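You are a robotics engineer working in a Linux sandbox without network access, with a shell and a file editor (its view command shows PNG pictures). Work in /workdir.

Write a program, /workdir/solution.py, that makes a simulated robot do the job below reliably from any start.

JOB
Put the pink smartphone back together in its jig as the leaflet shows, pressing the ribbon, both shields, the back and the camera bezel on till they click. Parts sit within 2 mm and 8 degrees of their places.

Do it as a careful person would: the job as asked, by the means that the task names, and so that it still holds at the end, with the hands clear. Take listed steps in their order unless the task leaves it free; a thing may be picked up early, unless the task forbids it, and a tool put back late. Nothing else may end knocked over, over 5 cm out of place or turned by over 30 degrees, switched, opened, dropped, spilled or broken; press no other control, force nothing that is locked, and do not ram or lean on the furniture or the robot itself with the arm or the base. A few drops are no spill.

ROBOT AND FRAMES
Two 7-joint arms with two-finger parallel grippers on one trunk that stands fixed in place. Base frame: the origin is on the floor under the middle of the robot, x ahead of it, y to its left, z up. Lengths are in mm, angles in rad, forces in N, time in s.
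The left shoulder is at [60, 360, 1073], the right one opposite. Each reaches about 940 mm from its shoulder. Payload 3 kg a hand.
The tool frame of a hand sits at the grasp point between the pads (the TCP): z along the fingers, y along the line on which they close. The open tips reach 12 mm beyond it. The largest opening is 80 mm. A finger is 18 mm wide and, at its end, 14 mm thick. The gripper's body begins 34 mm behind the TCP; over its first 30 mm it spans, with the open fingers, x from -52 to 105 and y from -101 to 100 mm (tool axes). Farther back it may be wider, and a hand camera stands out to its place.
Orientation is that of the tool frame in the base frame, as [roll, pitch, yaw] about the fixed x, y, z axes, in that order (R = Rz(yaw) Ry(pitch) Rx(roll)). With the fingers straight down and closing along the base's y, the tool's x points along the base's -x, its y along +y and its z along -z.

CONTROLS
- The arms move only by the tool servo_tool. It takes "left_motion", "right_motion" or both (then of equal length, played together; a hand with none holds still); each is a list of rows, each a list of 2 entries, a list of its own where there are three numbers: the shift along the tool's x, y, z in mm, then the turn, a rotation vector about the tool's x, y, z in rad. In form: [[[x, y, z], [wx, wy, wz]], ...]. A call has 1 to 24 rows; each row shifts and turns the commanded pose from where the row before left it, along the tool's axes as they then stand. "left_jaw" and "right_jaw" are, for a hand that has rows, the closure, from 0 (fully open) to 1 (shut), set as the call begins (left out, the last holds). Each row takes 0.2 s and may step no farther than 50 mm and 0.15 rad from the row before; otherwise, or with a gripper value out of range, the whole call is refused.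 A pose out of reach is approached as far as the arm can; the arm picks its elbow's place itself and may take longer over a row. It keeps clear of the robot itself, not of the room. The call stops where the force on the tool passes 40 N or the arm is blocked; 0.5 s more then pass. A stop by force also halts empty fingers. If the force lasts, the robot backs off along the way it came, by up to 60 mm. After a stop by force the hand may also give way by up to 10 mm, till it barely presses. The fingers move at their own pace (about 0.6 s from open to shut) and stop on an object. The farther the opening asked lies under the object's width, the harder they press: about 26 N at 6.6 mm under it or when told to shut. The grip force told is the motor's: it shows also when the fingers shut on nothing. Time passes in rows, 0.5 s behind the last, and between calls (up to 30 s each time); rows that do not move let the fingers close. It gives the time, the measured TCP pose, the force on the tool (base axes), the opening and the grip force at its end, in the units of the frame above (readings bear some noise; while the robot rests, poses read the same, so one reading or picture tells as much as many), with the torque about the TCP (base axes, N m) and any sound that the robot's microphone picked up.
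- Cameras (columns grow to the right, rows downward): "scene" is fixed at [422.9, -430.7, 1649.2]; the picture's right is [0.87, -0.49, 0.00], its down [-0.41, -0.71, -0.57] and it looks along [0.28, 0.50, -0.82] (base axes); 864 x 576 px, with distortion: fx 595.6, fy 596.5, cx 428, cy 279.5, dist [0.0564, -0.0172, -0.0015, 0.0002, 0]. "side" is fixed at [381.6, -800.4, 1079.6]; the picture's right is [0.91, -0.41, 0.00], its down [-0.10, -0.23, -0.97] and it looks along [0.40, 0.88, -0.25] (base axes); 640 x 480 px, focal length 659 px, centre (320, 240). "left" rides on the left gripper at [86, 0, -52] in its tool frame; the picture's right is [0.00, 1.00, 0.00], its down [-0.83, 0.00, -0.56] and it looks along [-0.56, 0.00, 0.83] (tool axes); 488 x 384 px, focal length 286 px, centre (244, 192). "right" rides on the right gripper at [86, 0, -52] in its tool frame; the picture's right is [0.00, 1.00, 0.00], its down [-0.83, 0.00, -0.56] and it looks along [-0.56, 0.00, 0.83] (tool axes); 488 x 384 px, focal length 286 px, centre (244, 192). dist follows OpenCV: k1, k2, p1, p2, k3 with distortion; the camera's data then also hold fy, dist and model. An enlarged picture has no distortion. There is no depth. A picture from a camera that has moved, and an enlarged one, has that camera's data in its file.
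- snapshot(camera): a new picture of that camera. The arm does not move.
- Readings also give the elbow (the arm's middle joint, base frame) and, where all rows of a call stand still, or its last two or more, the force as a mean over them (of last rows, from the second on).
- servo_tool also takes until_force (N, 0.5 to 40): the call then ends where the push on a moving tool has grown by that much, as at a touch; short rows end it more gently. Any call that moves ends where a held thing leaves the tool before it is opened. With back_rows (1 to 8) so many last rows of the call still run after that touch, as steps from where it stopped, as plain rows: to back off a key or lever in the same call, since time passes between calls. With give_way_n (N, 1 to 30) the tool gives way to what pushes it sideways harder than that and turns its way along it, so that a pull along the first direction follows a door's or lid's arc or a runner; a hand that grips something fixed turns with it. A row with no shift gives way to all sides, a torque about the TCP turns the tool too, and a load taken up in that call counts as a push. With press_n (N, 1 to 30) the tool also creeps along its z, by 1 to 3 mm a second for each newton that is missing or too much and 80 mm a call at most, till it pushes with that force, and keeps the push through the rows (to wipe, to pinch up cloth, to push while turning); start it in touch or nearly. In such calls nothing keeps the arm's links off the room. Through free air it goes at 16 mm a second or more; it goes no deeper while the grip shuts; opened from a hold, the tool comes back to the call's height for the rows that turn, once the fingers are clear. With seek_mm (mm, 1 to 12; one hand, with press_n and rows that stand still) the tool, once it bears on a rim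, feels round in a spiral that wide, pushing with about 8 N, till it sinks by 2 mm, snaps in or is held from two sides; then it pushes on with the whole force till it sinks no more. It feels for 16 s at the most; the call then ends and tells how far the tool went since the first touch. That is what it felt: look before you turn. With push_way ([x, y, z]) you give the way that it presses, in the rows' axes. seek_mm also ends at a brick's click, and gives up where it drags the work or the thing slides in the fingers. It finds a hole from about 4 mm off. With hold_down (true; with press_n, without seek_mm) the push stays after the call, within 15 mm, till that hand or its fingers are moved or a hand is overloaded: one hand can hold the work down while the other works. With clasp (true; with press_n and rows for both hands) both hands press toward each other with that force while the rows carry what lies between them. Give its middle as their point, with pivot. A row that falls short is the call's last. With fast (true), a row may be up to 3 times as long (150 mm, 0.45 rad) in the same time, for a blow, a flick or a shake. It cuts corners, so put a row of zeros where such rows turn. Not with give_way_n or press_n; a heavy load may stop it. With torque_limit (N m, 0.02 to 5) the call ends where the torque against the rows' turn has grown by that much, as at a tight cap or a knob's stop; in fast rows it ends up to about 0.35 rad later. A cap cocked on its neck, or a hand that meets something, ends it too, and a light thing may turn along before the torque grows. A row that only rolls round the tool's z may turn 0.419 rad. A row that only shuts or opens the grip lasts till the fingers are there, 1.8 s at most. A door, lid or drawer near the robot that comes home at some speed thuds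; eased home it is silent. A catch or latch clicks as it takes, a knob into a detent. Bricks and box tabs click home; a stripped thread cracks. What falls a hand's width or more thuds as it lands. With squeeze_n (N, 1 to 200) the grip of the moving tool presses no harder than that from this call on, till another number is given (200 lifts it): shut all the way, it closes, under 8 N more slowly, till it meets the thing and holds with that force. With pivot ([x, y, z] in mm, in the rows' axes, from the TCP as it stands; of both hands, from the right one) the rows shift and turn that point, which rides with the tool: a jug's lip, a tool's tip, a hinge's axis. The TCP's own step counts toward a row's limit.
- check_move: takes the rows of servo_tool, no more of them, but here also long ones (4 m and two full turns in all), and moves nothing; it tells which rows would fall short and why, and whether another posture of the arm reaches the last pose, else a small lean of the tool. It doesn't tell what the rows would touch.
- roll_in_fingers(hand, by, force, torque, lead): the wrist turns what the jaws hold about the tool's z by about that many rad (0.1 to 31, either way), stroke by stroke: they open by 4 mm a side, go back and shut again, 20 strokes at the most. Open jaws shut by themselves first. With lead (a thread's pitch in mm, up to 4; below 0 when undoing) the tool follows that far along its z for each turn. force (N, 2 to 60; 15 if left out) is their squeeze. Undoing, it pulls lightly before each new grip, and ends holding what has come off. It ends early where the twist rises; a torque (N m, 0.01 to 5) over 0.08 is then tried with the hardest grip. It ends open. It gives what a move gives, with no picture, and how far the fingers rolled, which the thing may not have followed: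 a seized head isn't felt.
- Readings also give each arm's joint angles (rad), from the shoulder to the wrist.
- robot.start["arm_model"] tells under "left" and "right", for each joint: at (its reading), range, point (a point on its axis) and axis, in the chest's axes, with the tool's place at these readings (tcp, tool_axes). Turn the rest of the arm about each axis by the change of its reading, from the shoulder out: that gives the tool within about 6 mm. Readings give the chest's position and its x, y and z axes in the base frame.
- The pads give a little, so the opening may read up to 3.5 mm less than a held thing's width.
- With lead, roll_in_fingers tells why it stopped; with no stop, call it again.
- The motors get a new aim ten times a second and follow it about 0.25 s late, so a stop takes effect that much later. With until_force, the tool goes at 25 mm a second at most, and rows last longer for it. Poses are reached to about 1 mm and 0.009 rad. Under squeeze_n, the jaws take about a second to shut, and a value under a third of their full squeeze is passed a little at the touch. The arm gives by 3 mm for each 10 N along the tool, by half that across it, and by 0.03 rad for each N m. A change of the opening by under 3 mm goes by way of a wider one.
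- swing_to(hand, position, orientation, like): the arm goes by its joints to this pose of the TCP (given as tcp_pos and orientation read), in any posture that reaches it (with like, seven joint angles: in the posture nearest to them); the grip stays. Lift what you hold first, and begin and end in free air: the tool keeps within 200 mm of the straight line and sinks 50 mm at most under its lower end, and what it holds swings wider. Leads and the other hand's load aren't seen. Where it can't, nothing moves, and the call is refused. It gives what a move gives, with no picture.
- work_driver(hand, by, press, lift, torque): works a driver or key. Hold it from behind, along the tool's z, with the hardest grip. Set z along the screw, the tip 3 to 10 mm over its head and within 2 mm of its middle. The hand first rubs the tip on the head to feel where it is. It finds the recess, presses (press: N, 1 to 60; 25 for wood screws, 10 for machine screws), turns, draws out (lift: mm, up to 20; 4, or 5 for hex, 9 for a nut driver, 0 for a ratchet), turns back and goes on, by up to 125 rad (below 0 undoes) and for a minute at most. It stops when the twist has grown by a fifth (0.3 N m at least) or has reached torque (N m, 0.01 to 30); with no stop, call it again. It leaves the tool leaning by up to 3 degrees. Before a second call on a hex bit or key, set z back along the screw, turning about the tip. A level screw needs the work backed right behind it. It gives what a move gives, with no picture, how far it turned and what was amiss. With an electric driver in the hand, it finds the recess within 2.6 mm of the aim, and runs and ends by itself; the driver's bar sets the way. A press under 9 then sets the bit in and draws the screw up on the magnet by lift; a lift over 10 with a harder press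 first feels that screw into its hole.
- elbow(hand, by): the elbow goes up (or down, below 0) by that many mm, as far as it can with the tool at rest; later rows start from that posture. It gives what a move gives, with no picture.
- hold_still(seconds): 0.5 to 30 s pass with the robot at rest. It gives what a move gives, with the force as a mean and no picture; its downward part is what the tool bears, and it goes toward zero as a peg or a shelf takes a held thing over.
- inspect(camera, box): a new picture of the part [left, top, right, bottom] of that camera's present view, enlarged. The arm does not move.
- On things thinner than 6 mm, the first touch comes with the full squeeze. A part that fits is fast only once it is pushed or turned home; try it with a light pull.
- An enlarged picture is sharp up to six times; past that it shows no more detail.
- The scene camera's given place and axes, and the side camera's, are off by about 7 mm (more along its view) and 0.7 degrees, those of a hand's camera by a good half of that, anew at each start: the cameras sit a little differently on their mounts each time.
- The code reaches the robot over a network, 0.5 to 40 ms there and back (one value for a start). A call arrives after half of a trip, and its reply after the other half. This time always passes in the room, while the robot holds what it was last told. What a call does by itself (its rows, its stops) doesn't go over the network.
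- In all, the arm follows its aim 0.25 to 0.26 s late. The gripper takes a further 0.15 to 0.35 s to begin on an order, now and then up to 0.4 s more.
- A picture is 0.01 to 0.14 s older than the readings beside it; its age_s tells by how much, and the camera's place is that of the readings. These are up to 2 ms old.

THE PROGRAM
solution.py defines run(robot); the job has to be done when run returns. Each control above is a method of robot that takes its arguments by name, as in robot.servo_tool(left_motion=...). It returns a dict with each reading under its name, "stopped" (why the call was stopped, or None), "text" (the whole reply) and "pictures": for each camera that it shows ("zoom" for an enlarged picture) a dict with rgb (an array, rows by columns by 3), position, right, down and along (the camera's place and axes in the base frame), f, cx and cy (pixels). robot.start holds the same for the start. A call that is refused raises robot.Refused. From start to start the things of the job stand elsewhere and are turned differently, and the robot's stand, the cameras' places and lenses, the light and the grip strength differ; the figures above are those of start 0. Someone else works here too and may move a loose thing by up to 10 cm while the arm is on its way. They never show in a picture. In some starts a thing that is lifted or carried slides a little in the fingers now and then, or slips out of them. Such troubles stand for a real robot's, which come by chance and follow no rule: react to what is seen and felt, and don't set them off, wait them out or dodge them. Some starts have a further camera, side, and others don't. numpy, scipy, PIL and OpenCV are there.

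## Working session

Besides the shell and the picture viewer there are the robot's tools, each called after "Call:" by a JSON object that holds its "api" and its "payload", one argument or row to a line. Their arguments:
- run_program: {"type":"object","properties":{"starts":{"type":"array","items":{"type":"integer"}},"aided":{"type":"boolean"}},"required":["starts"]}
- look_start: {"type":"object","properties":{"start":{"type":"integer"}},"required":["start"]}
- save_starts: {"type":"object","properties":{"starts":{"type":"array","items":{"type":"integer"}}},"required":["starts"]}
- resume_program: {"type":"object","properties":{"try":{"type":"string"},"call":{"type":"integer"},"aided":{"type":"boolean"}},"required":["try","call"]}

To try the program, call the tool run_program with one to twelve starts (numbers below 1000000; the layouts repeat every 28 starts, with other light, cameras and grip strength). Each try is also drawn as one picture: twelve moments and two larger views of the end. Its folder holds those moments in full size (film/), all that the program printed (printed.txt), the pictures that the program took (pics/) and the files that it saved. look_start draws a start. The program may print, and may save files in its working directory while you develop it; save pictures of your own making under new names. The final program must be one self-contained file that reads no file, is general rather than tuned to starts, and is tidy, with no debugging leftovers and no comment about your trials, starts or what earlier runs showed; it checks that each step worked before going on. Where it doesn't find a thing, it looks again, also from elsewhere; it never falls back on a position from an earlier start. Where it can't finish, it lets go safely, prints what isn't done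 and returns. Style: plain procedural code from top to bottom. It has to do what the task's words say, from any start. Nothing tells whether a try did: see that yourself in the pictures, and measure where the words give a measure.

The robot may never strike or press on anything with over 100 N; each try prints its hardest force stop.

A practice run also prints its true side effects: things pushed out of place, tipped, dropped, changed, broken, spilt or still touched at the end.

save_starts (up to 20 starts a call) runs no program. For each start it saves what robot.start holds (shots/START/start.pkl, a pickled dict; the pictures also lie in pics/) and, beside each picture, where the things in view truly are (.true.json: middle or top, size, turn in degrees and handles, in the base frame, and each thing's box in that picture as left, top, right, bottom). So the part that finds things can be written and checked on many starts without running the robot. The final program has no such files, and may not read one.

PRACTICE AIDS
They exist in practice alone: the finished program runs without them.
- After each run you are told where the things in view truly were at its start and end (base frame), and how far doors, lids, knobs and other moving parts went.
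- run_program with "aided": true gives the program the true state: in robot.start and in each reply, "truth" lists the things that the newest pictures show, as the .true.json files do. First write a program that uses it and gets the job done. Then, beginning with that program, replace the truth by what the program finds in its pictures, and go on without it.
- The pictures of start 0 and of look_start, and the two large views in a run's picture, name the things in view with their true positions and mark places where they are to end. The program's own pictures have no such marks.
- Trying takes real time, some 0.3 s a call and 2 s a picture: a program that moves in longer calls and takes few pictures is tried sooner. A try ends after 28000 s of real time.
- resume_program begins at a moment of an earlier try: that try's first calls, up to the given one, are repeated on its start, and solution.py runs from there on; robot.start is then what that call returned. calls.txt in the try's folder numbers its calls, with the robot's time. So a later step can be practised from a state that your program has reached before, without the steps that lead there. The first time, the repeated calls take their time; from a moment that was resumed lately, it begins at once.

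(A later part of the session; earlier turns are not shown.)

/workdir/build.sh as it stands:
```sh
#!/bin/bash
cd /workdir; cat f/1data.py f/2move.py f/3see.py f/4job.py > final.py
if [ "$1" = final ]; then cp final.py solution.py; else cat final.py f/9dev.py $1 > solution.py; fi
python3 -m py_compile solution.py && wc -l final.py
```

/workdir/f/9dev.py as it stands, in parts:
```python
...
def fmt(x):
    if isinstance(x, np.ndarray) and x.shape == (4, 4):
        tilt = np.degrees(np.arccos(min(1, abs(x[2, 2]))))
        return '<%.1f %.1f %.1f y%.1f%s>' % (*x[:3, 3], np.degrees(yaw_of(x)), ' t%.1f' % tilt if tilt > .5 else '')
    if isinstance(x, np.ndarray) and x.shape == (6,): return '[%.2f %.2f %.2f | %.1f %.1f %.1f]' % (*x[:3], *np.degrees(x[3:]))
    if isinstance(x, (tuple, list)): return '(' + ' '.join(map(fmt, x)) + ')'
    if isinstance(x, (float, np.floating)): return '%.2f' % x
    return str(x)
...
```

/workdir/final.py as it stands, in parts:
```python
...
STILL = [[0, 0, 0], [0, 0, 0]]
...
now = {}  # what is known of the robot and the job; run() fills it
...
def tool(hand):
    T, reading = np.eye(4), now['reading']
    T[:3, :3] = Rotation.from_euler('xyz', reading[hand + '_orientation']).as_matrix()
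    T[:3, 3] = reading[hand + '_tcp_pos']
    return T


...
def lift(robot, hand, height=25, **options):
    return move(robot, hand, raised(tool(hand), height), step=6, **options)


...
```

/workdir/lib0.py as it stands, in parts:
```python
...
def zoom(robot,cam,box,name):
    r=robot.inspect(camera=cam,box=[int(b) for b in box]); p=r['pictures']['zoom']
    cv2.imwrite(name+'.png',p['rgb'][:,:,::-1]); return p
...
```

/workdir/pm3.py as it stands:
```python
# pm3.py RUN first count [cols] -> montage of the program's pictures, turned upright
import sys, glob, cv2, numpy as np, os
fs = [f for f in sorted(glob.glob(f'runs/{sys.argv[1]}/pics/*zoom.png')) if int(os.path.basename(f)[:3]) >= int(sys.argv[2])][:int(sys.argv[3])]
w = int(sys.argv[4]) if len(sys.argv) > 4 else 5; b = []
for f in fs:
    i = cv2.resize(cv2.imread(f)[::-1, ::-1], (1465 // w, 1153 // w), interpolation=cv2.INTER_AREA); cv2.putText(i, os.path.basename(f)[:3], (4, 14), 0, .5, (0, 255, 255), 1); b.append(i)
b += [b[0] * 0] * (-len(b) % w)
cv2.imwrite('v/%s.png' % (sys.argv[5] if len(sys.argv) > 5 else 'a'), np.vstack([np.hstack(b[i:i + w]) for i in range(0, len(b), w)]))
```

```bash
cd /workdir && awk '$1>=355{printf "%s:%s:%s ", $1,$2,substr($4,1,3)}' runs/104_start182/calls.txt | fold -w 220; echo; ls runs/104_start182/pics | grep zoom.png | tail -50 | tr '\n' ' '; cat f/9dev.py | head -60; cat mkres.py
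```

```text
355:544.5:ser 356:544.5:ins 357:547.2:ser 358:547.2:ins 359:548.6:ser 360:549.7:ser 361:549.7:ins 362:550.7:ser 363:551.9:ser 364:552.8:ser 365:553.9:ser 366:553.9:ins 367:555.7:ser 368:557.4:ser 369:558.9:ser 370:558.9:
ins 371:560.7:ser 372:560.7:ins 373:567.1:ser 374:568.6:ser 375:571.1:ser 376:572.8:ser 377:575.7:ser 378:575.7:ins 379:576.6:che 380:578.1:ser 381:578.1:ins 382:580.3:ser 383:581.2:ser 384:584.5:ser 385:584.5:ins 386:58
6.2:ser 387:587.9:ser 388:587.9:ins 389:590.4:ser 390:590.4:ins 391:591.6:ser 392:592.7:ser 393:593.6:ser 394:594.7:ser 395:595.6:ser 396:595.6:ins 397:597.2:ser 398:598.9:ser 399:600.6:ser 400:600.6:ins 401:602.6:ser 40
2:602.6:ins 403:608.8:ser 404:610.5:ser 405:613.1:ser 406:614.8:ser 407:618.3:ser 408:618.3:ins 409:619.7:che 410:621.5:ser 411:621.5:ins 412:623.3:ser 413:624.2:ser 414:627.8:ser 415:627.8:ins 416:629.4:ser 417:632.1:se
r 418:632.1:ins 419:634.9:ser 420:634.9:ins 421:636.2:ser 422:637.4:ser 423:638.3:ser 424:639.4:ser 425:639.4:ins 426:640.9:ser 427:642.6:ser 428:645.4:ser 429:645.4:ins 430:647.7:ser 431:647.7:ins 432:653.8:ser 433:655.
3:ser 434:657.7:ser 435:660.2:ser 436:661.9:ser 437:663.2:ser 438:664.8:ser 439:667.9:ser 440:670.4:ser 441:672.9:ser 442:675.4:ser 443:677.1:ser 444:678.4:ser 445:680.1:ser 446:682.3:ser 447:684.8:ser 448:687.3:ser 449:
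689.8:ser 450:691.5:ser 451:693.2:ser 452:695.8:swi 453:700.5:ser 454:700.5:ins 455:700.9:che 456:702.4:ser 457:702.4:ins 458:704.4:ser 459:705.5:ser 460:709.0:ser 461:709.0:ins 462:710.6:ser 463:712.9:ser 464:712.9:ins 
465:715.0:ser 466:715.0:ins 467:716.2:ser 468:717.3:ser 469:718.2:ser 470:718.2:ins 471:718.3:ins 472:720.1:ser 473:721.8:ser 474:723.7:ser 475:723.7:ins 476:725.5:ser 477:725.5:ins 478:731.1:ser 479:732.6:ser 480:734.9:
ser 481:736.5:ser 482:738.1:ser 483:739.6:ser 484:742.5:ser 485:745.0:ser 486:747.5:ser 487:750.0:ser 488:751.7:ser 489:753.2:ser 490:754.7:ser 491:758.0:ser 492:760.5:ser 493:763.0:ser 494:765.5:ser 495:767.2:ser 496:76
8.7:ser 497:770.2:ser 498:772.9:ser 499:774.6:ser 500:776.1:ser 501:777.8:ser 502:780.3:ser 503:782.8:ser 504:785.3:ser 505:787.8:ser 506:789.5:ser 507:792.2:ser 508:792.2:ins 509:801.2:ser 510:803.5:ser 511:808.8:ser 51
2:811.5:ser 513:812.8:ser 514:815.1:ser 515:819.8:ser 516:819.8:ins 517:821.4:ser 518:823.6:swi 519:824.3:swi 
331_zoom.png 333_zoom.png 337_zoom.png 341_zoom.png 343_zoom.png 346_zoom.png 349_zoom.png 354_zoom.png 357_zoom.png 359_zoom.png 371_zoom.png 374_zoom.png 378_zoom.png 380_zoom.png 387_zoom.png 390_zoom.png 394_zoom.png 397_zoom.png 399_zoom.png 402_zoom.png 407_zoom.png 411_zoom.png 414_zoom.png 420_zoom.png 423_zoom.png 427_zoom.png 430_zoom.png 433_zoom.png 439_zoom.png 443_zoom.png 445_zoom.png 451_zoom.png 454_zoom.png 459_zoom.png 462_zoom.png 464_zoom.png 469_zoom.png 473_zoom.png 475_zoom.png 500_zoom.png 503_zoom.png 507_zoom.png 510_zoom.png 512_zoom.png 516_zoom.png 517_zoom.png 521_zoom.png 523_zoom.png 556_zoom.png 565_zoom.png 

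# ================================================================ development logging
import pickle, time, traceback
np.set_printoptions(precision=2, suppress=True, linewidth=220)
LOG = open('log.txt', 'w'); VIEWS = []; STACK = []; EVENTS = []
def fmt(x):
    if isinstance(x, np.ndarray) and x.shape == (4, 4):
        tilt = np.degrees(np.arccos(min(1, abs(x[2, 2]))))
        return '<%.1f %.1f %.1f y%.1f%s>' % (*x[:3, 3], np.degrees(yaw_of(x)), ' t%.1f' % tilt if tilt > .5 else '')
    if isinstance(x, np.ndarray) and x.shape == (6,): return '[%.2f %.2f %.2f | %.1f %.1f %.1f]' % (*x[:3], *np.degrees(x[3:]))
    if isinstance(x, (tuple, list)): return '(' + ' '.join(map(fmt, x)) + ')'
    if isinstance(x, (float, np.floating)): return '%.2f' % x
    return str(x)
def say(*a):
    print('%4.0f c%d' % (now['reading']['time_s'], CALLS[0]), '.' * len(STACK), *map(fmt, a), file=LOG, flush=True)
CALLS = [0]; FINDS = {}
def flush(keep):
    while len(VIEWS) > keep:
        v = VIEWS.pop(0); raw = np.clip(v['image'][..., ::-1], 0, 255).astype('u1').copy(); im = raw.copy(); txt = ''
        for k, (nm, (vv, o, T, share)) in enumerate(v['fits'].items()):
            for p in contour(vv, o, T)[1]: cv2.circle(im, tuple(np.round(p * 16).astype(int)), 10, (0, 0, 255) if nm == 'chassis' else (0, 255, 0), -1, cv2.LINE_AA, 4)
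            txt += ' %.2f' % share
        im = im[::-1, ::-1].copy(); cv2.putText(im, txt, (380, 378), 0, .5, (0, 255, 255), 1)
        cv2.imwrite(v['tag'] + '.jpg', im, [1, 85])
        pickle.dump((dict(v, image=cv2.imencode('.png', raw)[1], fits={n: (f[0]['screens'], f[0]['eye'], f[2], f[3]) for n, f in v['fits'].items()})), open(v['tag'] + '.pkl', 'wb'))
NV = [0]; PART = ['']
_shoot = shoot
def shoot(*a):
    v = _shoot(*a); v['fits'] = {}; v['tag'] = 'n%03d_%s_%s' % (NV[0], PART[0].replace(' ', '')[:6], STACK[-1][:7] if STACK else ''); NV[0] += 1
    v['state'] = {k: (list(now[k]) if isinstance(now[k], list) else now[k]) for k in ('phone', 'fitted', 'deck', 'hand')}
    flush(2); VIEWS.append(v); return v
def oname(o): return ([n for n in OUTLINES if OUTLINES[n] is o or STACK[-1:] == ['inspect_place'] and [x[:6] for x in OUTLINES[n]] == [x[:6] for x in o]] + ['chassis'])[0]
def mark(views, o, r):
    for v in views: v['fits'][oname(o)] = (v, o, *r)
_refine = refine
def refine(views, o, *a):
    r = _refine(views, o, *a); mark(views, o, r); LAST[0] = r; return r
LAST = [None]
_closest = closest
def closest(fits):
    r = _closest(fits); LAST[0] = r
    if STACK[-1:] == ['sight_phone']: V = VIEWS[-1]['fits']; V['chassis'] = (*V['chassis'][:2], *r)
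    return r
_measure = measure
def measure(views, o, *a):
    r = _measure(views, o, *a); mark(views, o, r); say('measure', views[0]['tag'][:4], r); return r
HEARD = ['']
_note = note
def note(reply):
    HEARD[0] += str(reply.get('heard') or ''); return _note(reply)
_play = play
def play(robot, hand, rows, opening=None, **options):
    h = len(HEARD[0]); r = _play(robot, hand, rows, opening, **options); rd = now['reading']; now['heard'] = HEARD[0]
    q = rd[hand + '_joint angles']
    if abs(q[4]) > 2: say('WRIST', q, tool(hand))
    if r or len(now['heard']) > h:
        say('!', now['heard'][h:], (r or '')[:90], tool(hand), 'w', rd[hand + '_grip_width'], 'F', rd[hand + '_wrist_force'], options.get('press_n', ''))
        if now['heard'][h:] not in ('', 'snap') or 'left the tool' in (r or '') or 'block' in (r or ''): EVENTS.append('%s:%s' % (PART[0][:6], now['heard'][h:] or r[:25]))
    return r
# usage: python3 mkres.py RUN nNNN  -> prints a python snippet that rebuilds `now` as it stood at that view
import sys, glob, pickle, numpy as np
run, tag = sys.argv[1:3]
cams = {}; st = None
for f in sorted(glob.glob(f'runs/{run}/n*.pkl')):
    v = pickle.load(open(f, 'rb'))
    if 'examine' in f and v['state']['hand'] not in cams: cams[v['state']['hand']] = np.linalg.inv(v['tool']) @ v['eye']
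    if f.split('/')[-1].startswith(tag): st = v['state']
    if st and len(cams) == 2: break
r = lambda a: 'np.array(%s)' % np.round(a, 6).tolist()
print(f"""def restore(robot):
    now.update(reading=robot.hold_still(seconds=.5), snaps={sum(n in ('ribbon','lower shield','upper shield','back','bezel') for n in st['fitted'])}, pops=0, hand={st['hand']!r}, phone={r(st['phone'])}, pulled=128.0,
               camera={{{', '.join(f'{h!r}: {r(c)}' for h, c in cams.items())}}}, deck={ {h: round(float(z), 2) for h, z in st['deck'].items()} },
               gaps={{hand: [] for hand in SIDE}}, yaw=dict.fromkeys(SIDE, 0), seen={{}}, fitted={st['fitted']})
""")
```

```bash
cd /workdir && python3 pm3.py 104_start182 407 20 5 a && cat > f/xr.py <<'EOF'
def run(robot):
    print(robot.start.get('heard'), robot.start['text'][:600])
EOF
./build.sh f/xr.py
```

```text
1106 final.py
```

View /workdir/v/a.png

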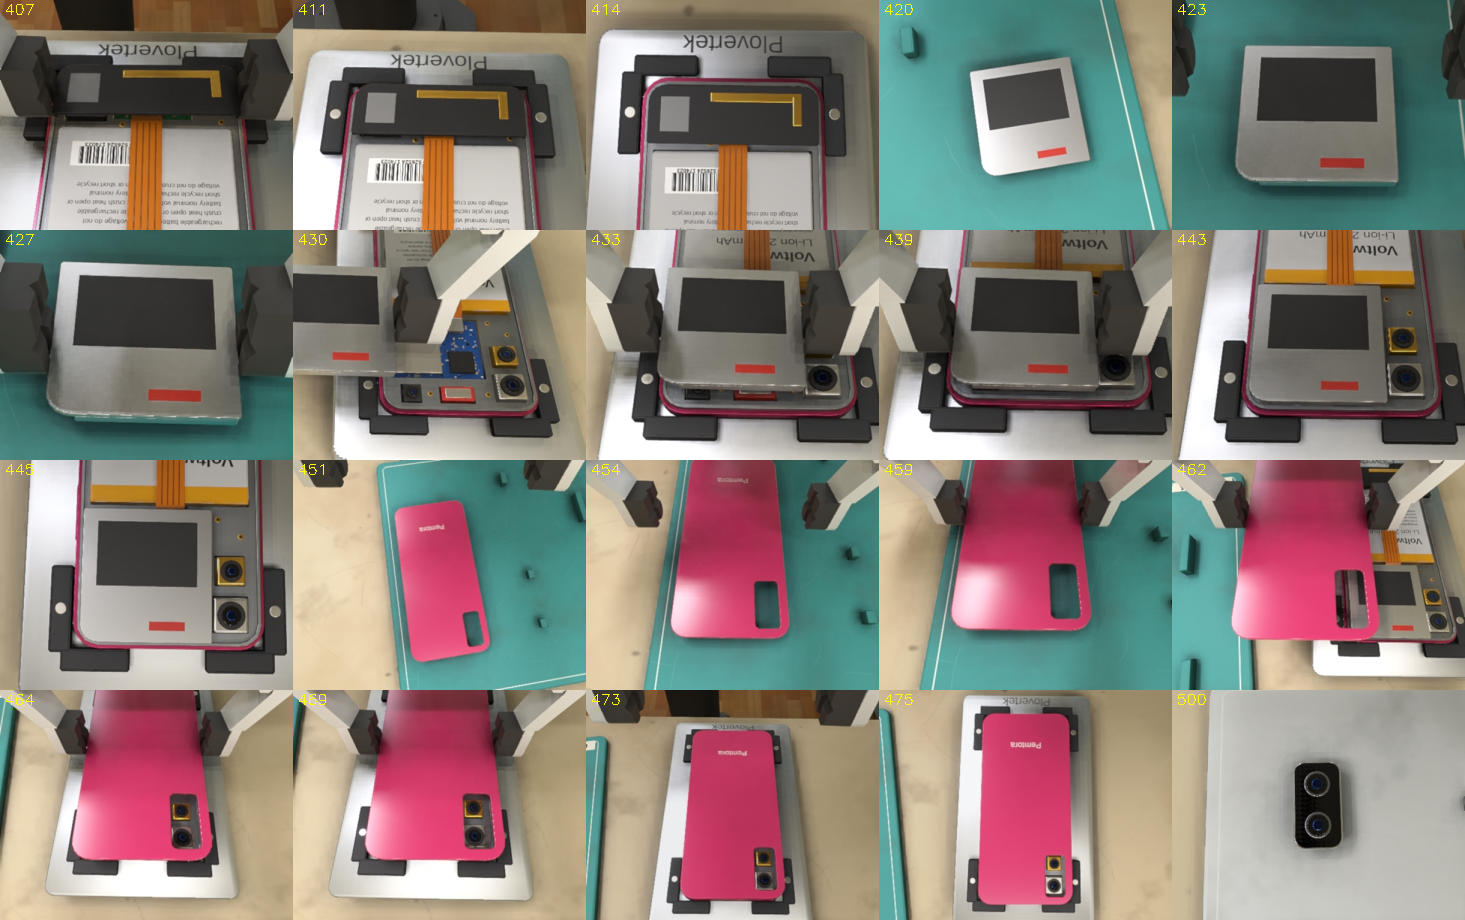

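```bash
cd /workdir && cat > f/xr.py <<'EOF'
def run(robot):
    now.update(reading=robot.start, snaps=0, pops=0, hand='right')
    def tell(w):
        r = now['reading']; print(w, r['time_s'], r.get('heard'), fmt(tool('right')), r['right_wrist_force'], r['stopped'], [(t['name'], t.get('middle')) for t in r.get('truth', []) if 'shield' in t['name'] or 'back' in t['name']])
    tell('touch')
    now['reading'] = robot.servo_tool(right_motion=[STILL] * 10, press_n=4); tell('press')
    lift(robot, 'right'); tell('lift')
    now['reading'] = robot.hold_still(seconds=1); tell('still')
EOF
./build.sh f/xr.py
```

```text
1106 final.py
```

Call:
{"api": "resume_program", "payload": {
  "try": "104_start182",
  "call": 434
}}

```text
start 182: the program ran to its end; ended at 663 s after 3 calls; force stops 0; side effects: pr jig was pushed out of place; picture: runs/105_start182/film.png
truly, at the start (base frame, mm): blue logic board middle [885.0, 457.0, 754.0], turned -88.0 degrees; green socket board middle [887.0, 393.0, 754.0], turned -88.0 degrees; loudspeaker module middle [889.0, 339.0, 755.0], turned -88.0 degrees; large silver camera middle [823.0, 461.0, 756.0], turned -88.0 degrees; gold wide camera middle [825.0, 403.0, 756.0], turned -88.0 degrees; small black camera middle [826.0, 345.0, 755.0], turned -88.0 degrees; red earpiece middle [767.0, 460.0, 755.0], turned -88.0 degrees; coin motor middle [769.0, 402.0, 755.0], turned -88.0 degrees; silver flat battery middle [745.0, -8.0, 755.0], turned -80.0 degrees; orange ribbon strip middle [744.0, -85.0, 753.0], turned -80.0 degrees; steel upper shield middle [652.0, -24.0, 755.0], turned -80.0 degrees; black lower shield middle [621.0, -94.0, 755.0], turned -80.0 degrees; pink back shell middle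 [724.0, -174.0, 756.0], turned -80.0 degrees; camera bezel middle [770.0, 344.0, 754.0], turned -88.0 degrees; teal sorting board middle [701.0, -95.0, 748.0], turned -80.0 degrees; pink phone chassis middle [765.0, 130.0, 757.0], turned -90.0 degrees
truly, at the end (base frame, mm): blue logic board middle [678.0, 122.0, 758.0], turned -90.0 degrees; green socket board middle [585.0, 132.0, 758.0], turned -90.0 degrees; loudspeaker module middle [585.0, 110.0, 759.0], turned -90.0 degrees; large silver camera middle [698.0, 151.0, 760.0], turned -90.0 degrees; gold wide camera middle [683.0, 151.0, 760.0], turned -90.0 degrees; red earpiece middle [701.0, 129.0, 759.0], turned -90.0 degrees; silver flat battery middle [628.0, 130.0, 759.0], turned -90.0 degrees; orange ribbon strip middle [628.0, 130.0, 761.0], turned -90.0 degrees; steel upper shield middle [684.0, 122.0, 761.0], turned -90.0 degrees; black lower shield middle [585.0, 130.0, 761.0], turned -90.0 degrees; pink back shell middle [641.0, 130.0, 761.0], turned -90.0 degrees; camera bezel middle [770.0, 344.0, 754.0], turned -88.0 degrees; pink phone chassis middle [641.0, 130.0, 757.0], turned -90.0 degrees; aluminium phone jig middle [640.0, 129.0, 749.0], turned -90.0 degrees; teal sorting board middle [701.0, -95.0, 748.0], turned -80.0 degrees; white sorting board middle [825.0, 403.0, 746.0], turned -88.0 degrees
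touch 657.7 None <642.5 128.9 777.3 y0.5> [-0.4, 0.5, 0.7] stopped in row 10 (right hand): the force on the tool changed by as much as was asked; the commanded pose now lies on the row's line, as far along as the tool got []
press 660.2 snap, pop <642.5 129.3 775.7 y0.5> [-0.9, -1.2, 4.0] None []
lift 662.0 None <642.2 129.2 799.1 y0.5> [0.5, 0.3, -0.5] None []
still 663.5 None <642.2 129.1 799.1 y0.5> [0.3, 0.3, 0.9] None []
```

```bash
cd /workdir && ./build.sh final && cmp solution.py bak/solution_104.py; grep -l "pop" runs/*/log.txt | head -40; grep -h "pop" runs/*/log.txt | cut -c1-200 | tail -30
```

```text
1106 final.py
runs/036_start0/log.txt
runs/036_start1/log.txt
runs/036_start14/log.txt
runs/036_start5/log.txt
runs/037_start14/log.txt
runs/044_start13/log.txt
runs/046_start17/log.txt
runs/054_start90/log.txt
runs/066_start100/log.txt
runs/066_start101/log.txt
runs/066_start103/log.txt
runs/066_start104/log.txt
runs/066_start107/log.txt
runs/066_start108/log.txt
runs/066_start109/log.txt
runs/066_start90/log.txt
runs/069_start105/log.txt
runs/069_start118/log.txt
runs/069_start123/log.txt
runs/085_start143/log.txt
 947 c659 ... ! pop, pop  <694.7 -0.1 776.6 y0.1> w 0.00 F (-11.40 7.00 28.80)
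 866 c666 ... ! snap, pop  <689.8 149.1 777.3 y-1.0> w 0.20 F (-2.80 0.60 11.00)
 899 c682 ... ! pop, pop  <691.0 147.9 776.7 y-0.9> w 0.00 F (-10.90 3.40 27.50)
1095 c807 ... ! snap, pop  <745.5 102.7 777.2 y-0.1> w 0.20 F (-2.70 0.60 11.30)
1128 c823 ... ! pop, pop  <744.2 101.2 776.7 y0.1> w 0.70 F (-9.80 4.70 27.50)
 890 c0  ! pop  <688.7 148.8 777.3 y-1.0> w 0.00 F (-3.30 1.20 9.40)
 955 c0  ! pop  <688.5 148.2 777.1 y-1.1> w 0.00 F (-1.80 0.70 11.20)
 848 c641 ... ! snap, pop  <691.8 0.5 777.5 y0.2> w 0.10 F (-0.50 -0.50 2.50) 3
 732 c560 ... ! pop  <733.6 20.0 801.3 y0.2> w 0.20 F (0.10 0.40 0.20) 
 643 c484 ... ! pop  <732.5 -28.2 796.1 y0.4 t0.5> w 0.00 F (-0.80 -0.30 -0.10) 
 655 c490 . ! pop  <733.7 -29.4 795.7 y0.5> w 0.00 F (0.40 0.30 0.30) 
 696 c510 . ! pop  <733.0 -26.9 796.1 y0.4> w 0.00 F (-0.20 0.30 0.70) 
 776 c557 ... ! pop  <689.6 -17.2 799.8 y-0.5> w 0.00 F (0.00 0.10 -0.30) 
 788 c563 . ! pop  <690.1 -18.8 798.0 y0.0> w 0.00 F (0.30 -0.80 -0.20) 
 799 c569 . ! pop  <691.0 -19.1 797.0 y-0.5> w 0.00 F (-0.40 -0.50 -0.30) 
 887 c637 . ! pop  <689.8 -20.5 797.0 y-0.5> w 0.00 F (0.50 0.20 0.10) 
 914 c650 . ! pop  <688.5 -20.0 798.5 y-0.1> w 0.00 F (0.50 -0.20 0.40) 
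 679 c523 ... ! pop  <589.6 32.3 774.4 y0.1 t14.4> w 0.00 F (-0.50 0.00 2.80) 2
 708 c530 ... ! pop stopped in row 6 (right hand): the force on the tool changed by as much as was asked; the  <638.9 32.5 774.7 y0.9 t14.3> w 0.30 F (-0.20 -0.30 -0.40) 
 572 c415 ... ! pop  <588.5 82.5 774.4 y-0.1 t14.4> w 0.00 F (0.00 -0.40 0.50) 2
 632 c466 ... ! pop  <591.5 131.6 774.3 y0.1 t14.5> w 0.10 F (0.10 -0.60 2.10) 2
 590 c408 ... ! pop  <591.2 81.9 774.0 y-0.1 t14.5> w 0.00 F (0.10 0.60 2.20) 2
 637 c460 ... ! pop  <589.7 -17.8 774.0 y0.2 t14.0> w 0.20 F (-0.40 -1.30 0.70) 2
 580 c413 ... ! pop stopped in row 5 (right hand): the force on the tool changed by as much as was asked; the  <639.1 -18.6 774.7 y-0.0 t14.3> w 0.00 F (-0.20 -0.10 0.10) 
 637 c484 ... ! pop  <638.2 -18.8 774.4 y0.8 t14.4> w 0.20 F (-1.10 -0.70 0.90) 2
 677 c505 ... ! pop  <636.9 -20.7 773.9 y0.7 t14.2> w 0.00 F (-0.10 -0.30 1.40) 2
 698 c522 ... ! pop  <640.3 30.3 775.7 y1.2 t14.0> w 65.70 F (0.80 -0.40 -0.30) 
 735 c538 ... ! pop  <691.7 -22.8 796.4 y1.2> w 0.10 F (-0.30 0.90 -0.70) 
 818 c607 ... ! snap, pop stopped in row 16 (left hand): the force on the tool changed by as much as was asked; the  <689.5 50.9 777.6 y0.4> w 0.00 F (0.10 0.20 2.00) 
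 887 c632 ... ! snap, pop stopped in row 7 (left hand): the force on the tool changed by as much as was asked; the c <691.8 51.6 777.4 y0.0> w 0.10 F (0.40 0.20 0.20) 
```

```bash
cd /workdir && cat > chk.py <<'EOF'
import glob, os, cv2, numpy as np
top, bot = [], []
for s in range(181, 193):
    run = f'runs/104_start{s}'
    calls = [l.split() for l in open(run + '/calls.txt')]
    names = [c[3] for c in calls]
    picks = [int(calls[i][0]) for i in range(1, len(calls)) if names[i] == 'check_move' and names[i-1] != 'check_move']
    print(s, len(picks), 'gaps', np.diff(picks).tolist())
    fs = sorted(glob.glob(run + '/pics/*zoom.png'), key=lambda f: int(os.path.basename(f).split('_')[0]))
    ims = [cv2.imread(f) for f in fs]
    hsv = [cv2.cvtColor(i, cv2.COLOR_BGR2HSV) for i in ims]
    blue = [((h[..., 0] > 100) & (h[..., 0] < 118) & (h[..., 1] > 130) & (h[..., 2] > 70)).mean() for h in hsv]
    green = [((h[..., 0] > 55) & (h[..., 0] < 78) & (h[..., 1] > 100) & (h[..., 2] > 60)).mean() for h in hsv]
    for share, out, lim in ((blue, top, .006), (green, bot, .005)):
        k = max(i for i, b in enumerate(share) if b > lim)
        i = cv2.resize(ims[k][::-1, ::-1], (366, 288), interpolation=cv2.INTER_AREA)
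        cv2.putText(i, f'{s} {os.path.basename(fs[k])[:4]}', (4, 14), 0, .5, (0, 255, 255), 1); out.append(i)
for n, b in (('a', top), ('b', bot)):
    cv2.imwrite(f'v/{n}.png', np.vstack([np.hstack(b[i:i + 4]) for i in range(0, 12, 4)]))
EOF
python3 chk.py
```

```text
181 15 gaps [21, 32, 39, 53, 26, 41, 78, 89, 61, 36, 32, 86, 26, 42]
182 14 gaps [30, 28, 23, 43, 30, 25, 25, 30, 24, 39, 32, 30, 46]
183 15 gaps [12, 55, 36, 92, 35, 32, 32, 38, 55, 45, 35, 36, 43, 46]
184 15 gaps [43, 35, 42, 35, 28, 11, 47, 24, 34, 36, 54, 64, 50, 29]
185 14 gaps [37, 39, 46, 62, 28, 27, 48, 28, 44, 35, 39, 40, 42]
186 14 gaps [51, 41, 27, 27, 26, 68, 45, 40, 32, 41, 40, 38, 32]
187 14 gaps [36, 37, 31, 48, 30, 23, 23, 35, 24, 29, 68, 34, 30]
188 15 gaps [30, 67, 46, 48, 14, 28, 27, 26, 43, 31, 40, 37, 40, 38]
189 15 gaps [38, 50, 36, 36, 38, 37, 28, 74, 17, 62, 37, 53, 32, 61]
190 14 gaps [67, 29, 47, 25, 29, 37, 31, 65, 25, 31, 86, 27, 37]
191 14 gaps [39, 30, 54, 29, 39, 25, 31, 30, 27, 29, 28, 36, 28]
192 19 gaps [37, 29, 25, 74, 67, 35, 37, 43, 40, 39, 70, 31, 52, 54, 32, 45, 64, 37]
```

View /workdir/v/a.png

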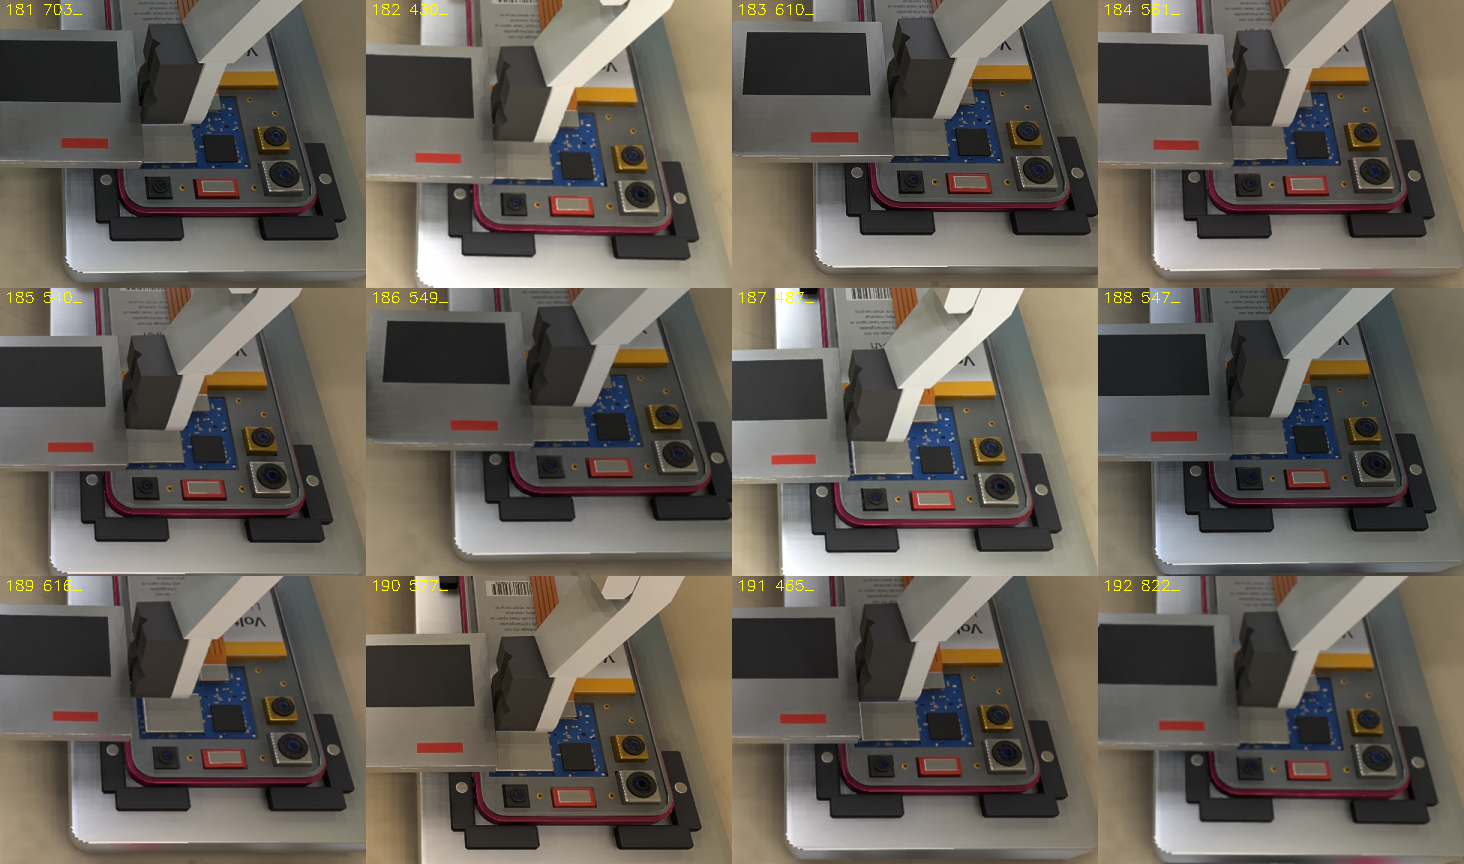

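View /workdir/v/b.png

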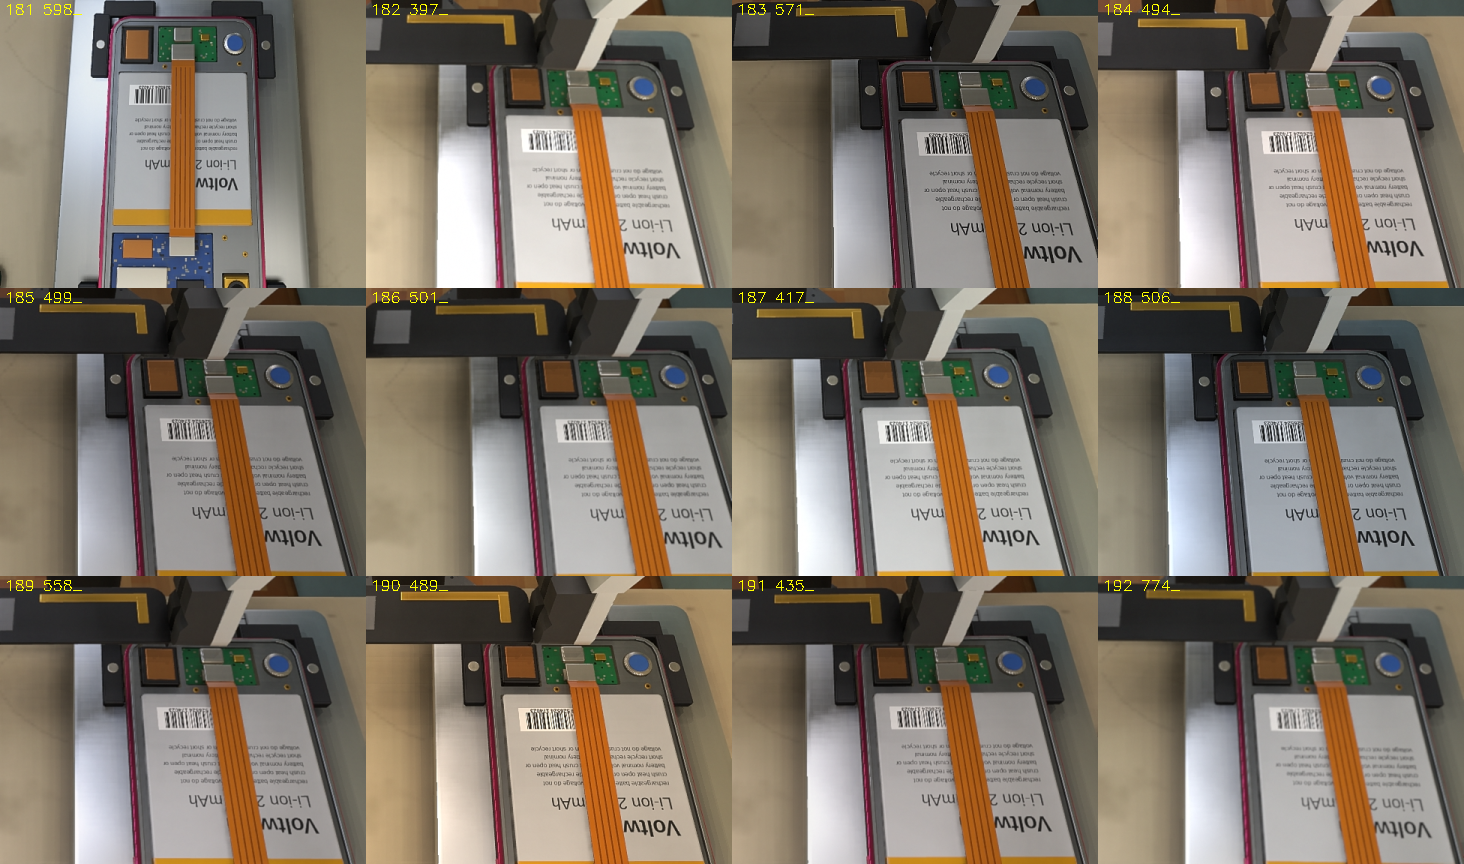

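```bash
cd /workdir && cat > chk2.py <<'EOF'
import glob, os, sys, cv2, numpy as np
def load(s):
    run = f'runs/104_start{s}'
    calls = [l.split() for l in open(run + '/calls.txt')]
    fs = sorted(glob.glob(run + '/pics/*zoom.png'), key=lambda f: int(os.path.basename(f).split('_')[0]))
    ins = [int(c[0]) for c in calls if c[3] == 'inspect']
    assert len(ins) == len(fs), (len(ins), len(fs))
    picks = [int(calls[i][0]) for i in range(1, len(calls)) if calls[i][3] == 'check_move' and calls[i-1][3] != 'check_move']
    return dict(zip(ins, fs)), picks
def thumb(f, t, w):
    i = cv2.resize(cv2.imread(f)[::-1, ::-1], (w, int(w * .787)), interpolation=cv2.INTER_AREA); cv2.putText(i, t, (2, 11), 0, .38, (0, 255, 255), 1); return i
def sheet(b, n, name):
    b = b + [b[0] * 0] * (-len(b) % n); cv2.imwrite(f'v/{name}.png', np.vstack([np.hstack(b[i:i + n]) for i in range(0, len(b), n)]))
if __name__ == '__main__':
    b = []
    for s in (181, 183, 184, 188, 189, 192):
        pics, picks = load(s)
        r = [thumb(pics[max(k for k in pics if k < p)], f'{s} c{p}', 150) for p in picks]
        b += r + [r[0] * 0] * (-len(r) % 10)
    sheet(b, 10, 'a')
EOF
python3 chk2.py
```

```text
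(no output)
```

View /workdir/v/a.png

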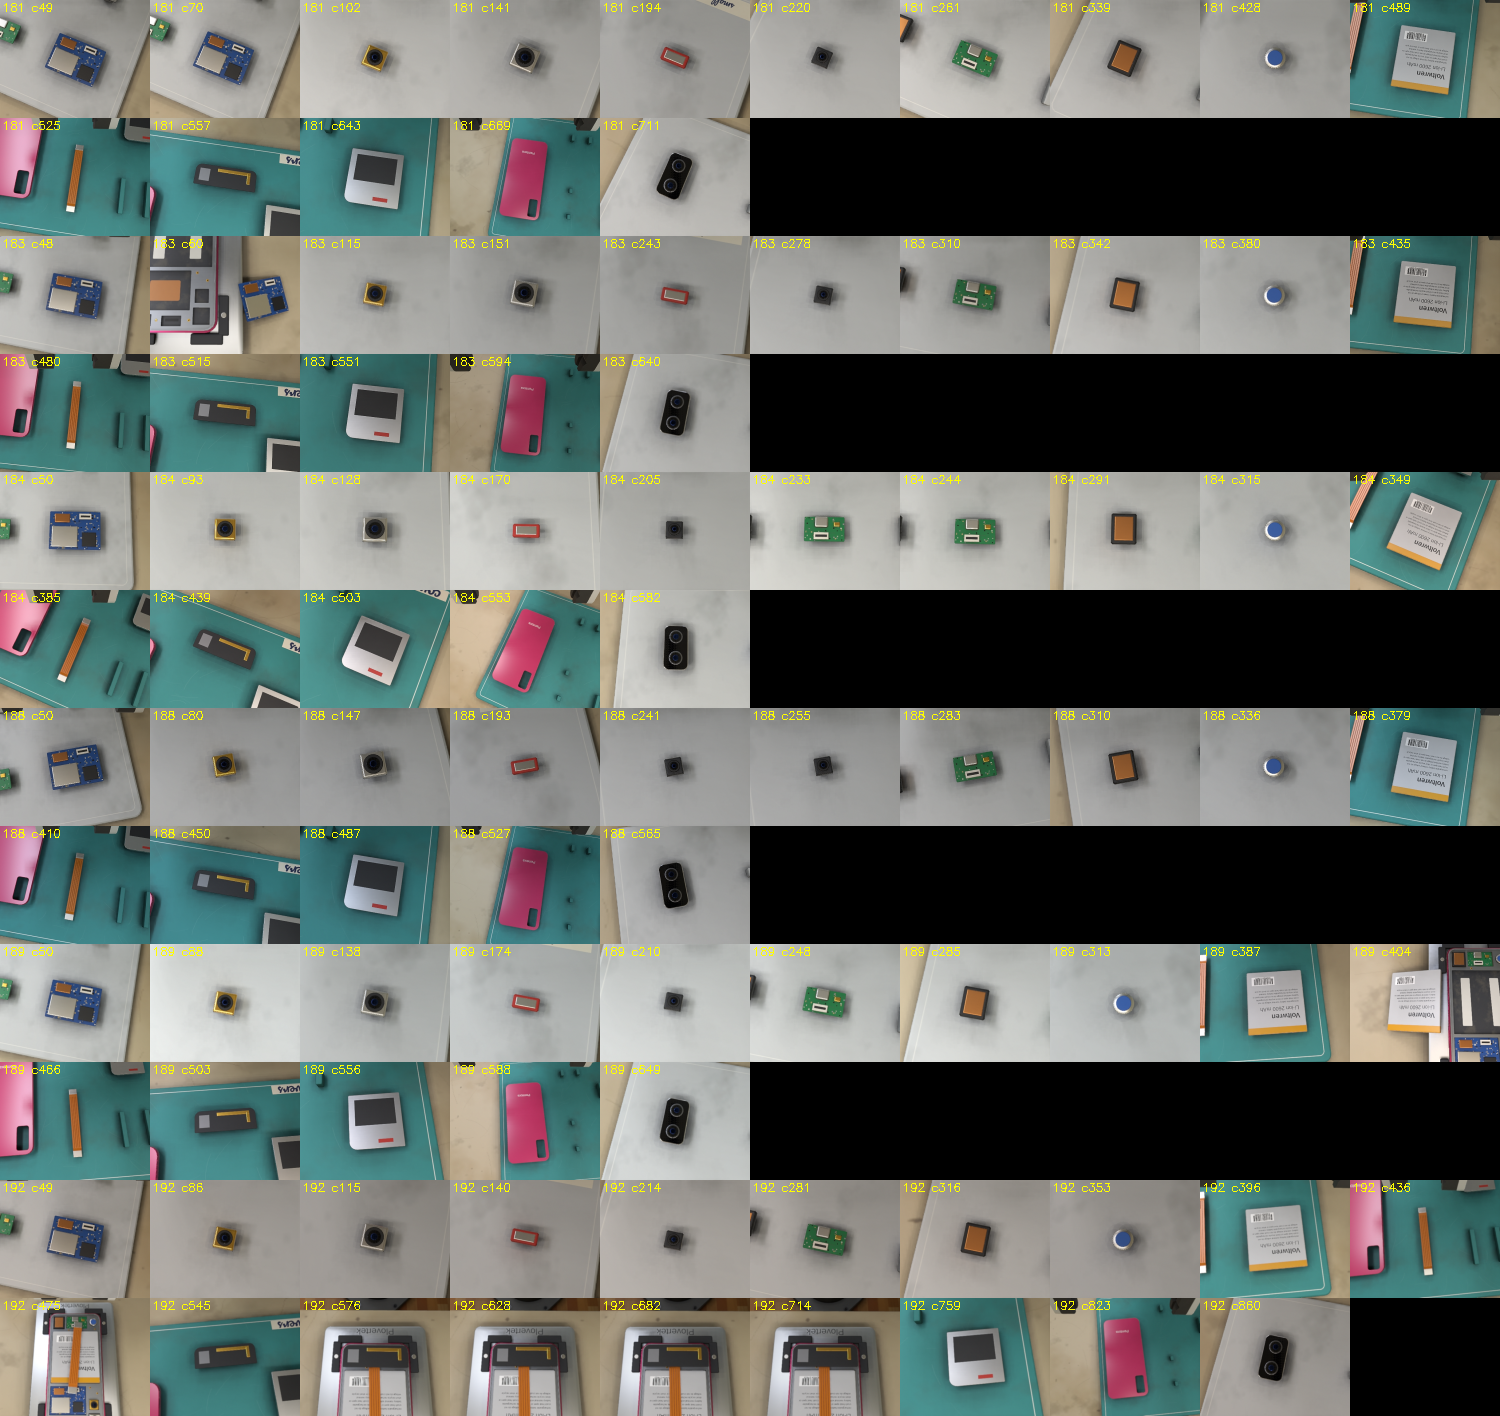

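```bash
cd /workdir && cat > chk3.py <<'EOF'
import sys
from chk2 import *
s, a, b_, w = map(int, sys.argv[1:5])
pics, _ = load(s)
sheet([thumb(f, f'c{k}', w) for k, f in pics.items() if a <= k <= b_], 1480 // w, 'a')
EOF
python3 chk3.py 192 555 690 245; awk '$1>=555&&$1<=760{printf "%s:%s:%s ", $1,$2,substr($4,1,3)}' runs/104_start192/calls.txt | fold -w 220
```

```text
555:769.0:ser 556:769.0:ins 557:771.8:ser 558:771.8:ins 559:773.0:ser 560:774.2:ser 561:775.1:ser 562:776.2:ser 563:776.2:ins 564:778.1:ser 565:779.8:ser 566:781.3:ser 567:781.4:ins 568:783.8:ser 569:783.8:ins 570:787.6:
ser 571:787.6:ins 572:790.0:ser 573:790.0:ins 574:792.4:ser 575:792.5:ins 576:793.3:che 577:795.2:ser 578:795.2:ins 579:797.4:ser 580:798.5:ser 581:801.4:ser 582:801.5:ins 583:803.1:ser 584:804.6:ser 585:804.7:ins 586:80
7.4:ser 587:807.4:ins 588:808.6:ser 589:809.8:ser 590:810.7:ser 591:811.8:ser 592:812.7:ser 593:813.9:ser 594:814.8:ser 595:815.9:ser 596:816.9:ser 597:818.0:ser 598:818.9:ser 599:820.1:ser 600:821.0:ser 601:822.1:ser 60
2:823.1:ser 603:823.1:ins 604:824.1:ser 605:825.2:ser 606:826.2:ser 607:827.3:ser 608:828.2:ser 609:829.4:ser 610:830.3:ser 611:831.4:ser 612:832.4:ser 613:833.5:ser 614:834.4:ser 615:834.5:ins 616:836.3:ser 617:838.0:se
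r 618:839.5:ser 619:839.6:ins 620:841.9:ser 621:841.9:ins 622:845.7:ser 623:845.7:ins 624:848.2:ser 625:848.3:ins 626:850.8:ser 627:850.8:ins 628:851.9:che 629:853.9:ser 630:853.9:ins 631:855.9:ser 632:857.4:ser 633:860.
7:ser 634:860.8:ins 635:862.5:ser 636:864.0:ser 637:864.0:ins 638:866.6:ser 639:866.7:ins 640:867.9:ser 641:869.0:ser 642:870.0:ser 643:871.1:ser 644:872.0:ser 645:873.2:ser 646:874.1:ser 647:875.2:ser 648:876.1:ser 649:
877.3:ser 650:878.2:ser 651:879.3:ser 652:880.3:ser 653:881.4:ser 654:881.4:ins 655:882.4:ser 656:883.6:ser 657:884.5:ser 658:885.6:ser 659:886.6:ser 660:887.9:ser 661:888.8:ser 662:890.0:ser 663:890.9:ser 664:892.0:ser 
665:893.0:ser 666:894.1:ser 667:895.0:ser 668:896.2:ser 669:896.2:ins 670:898.0:ser 671:899.7:ser 672:901.3:ser 673:901.3:ins 674:903.8:ser 675:903.9:ins 676:907.8:ser 677:907.8:ins 678:910.3:ser 679:910.4:ins 680:912.9:
ser 681:912.9:ins 682:914.1:che 683:916.0:ser 684:916.1:ins 685:918.1:ser 686:919.6:ser 687:922.5:ser 688:922.6:ins 689:924.2:ser 690:925.8:ser 691:925.8:ins 692:928.4:ser 693:928.4:ins 694:929.6:ser 695:930.7:ser 696:93
1.7:ser 697:931.7:ins 698:931.8:ins 699:932.8:ser 700:934.0:ser 701:934.0:ins 702:935.8:ser 703:937.5:ser 704:939.0:ser 705:939.0:ins 706:941.5:ser 707:941.6:ins 708:945.6:ser 709:945.6:ins 710:947.8:ser 711:947.8:ins 71
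2:950.6:ser 713:950.7:ins 714:951.8:che 715:953.5:ser 716:953.5:ins 717:955.5:ser 718:957.0:ser 719:960.1:ser 720:960.1:ins 721:961.8:ser 722:963.4:ser 723:963.4:ins 724:966.1:ser 725:966.1:ins 726:967.3:ser 727:968.5:se
r 728:969.4:ser 729:970.5:ser 730:970.6:ins 731:972.4:ser 732:974.1:ser 733:975.6:ser 734:975.6:ins 735:977.2:ser 736:977.3:ins 737:983.1:ser 738:984.6:ser 739:986.6:ser 740:988.4:ser 741:990.7:ser 742:990.7:ins 743:992.
5:ser 744:992.6:ins 745:994.8:ser 746:994.8:ins 747:996.6:ser 748:996.6:ins 749:998.9:ser 750:998.9:ins 751:1000.8:ser 752:1000.8:ins 753:1002.9:ser 754:1003.0:ins 755:1004.8:ser 756:1004.8:ins 757:1007.8:ser 758:1007.8:
ins 759:1008.4:che 760:1010.0:ser 
```

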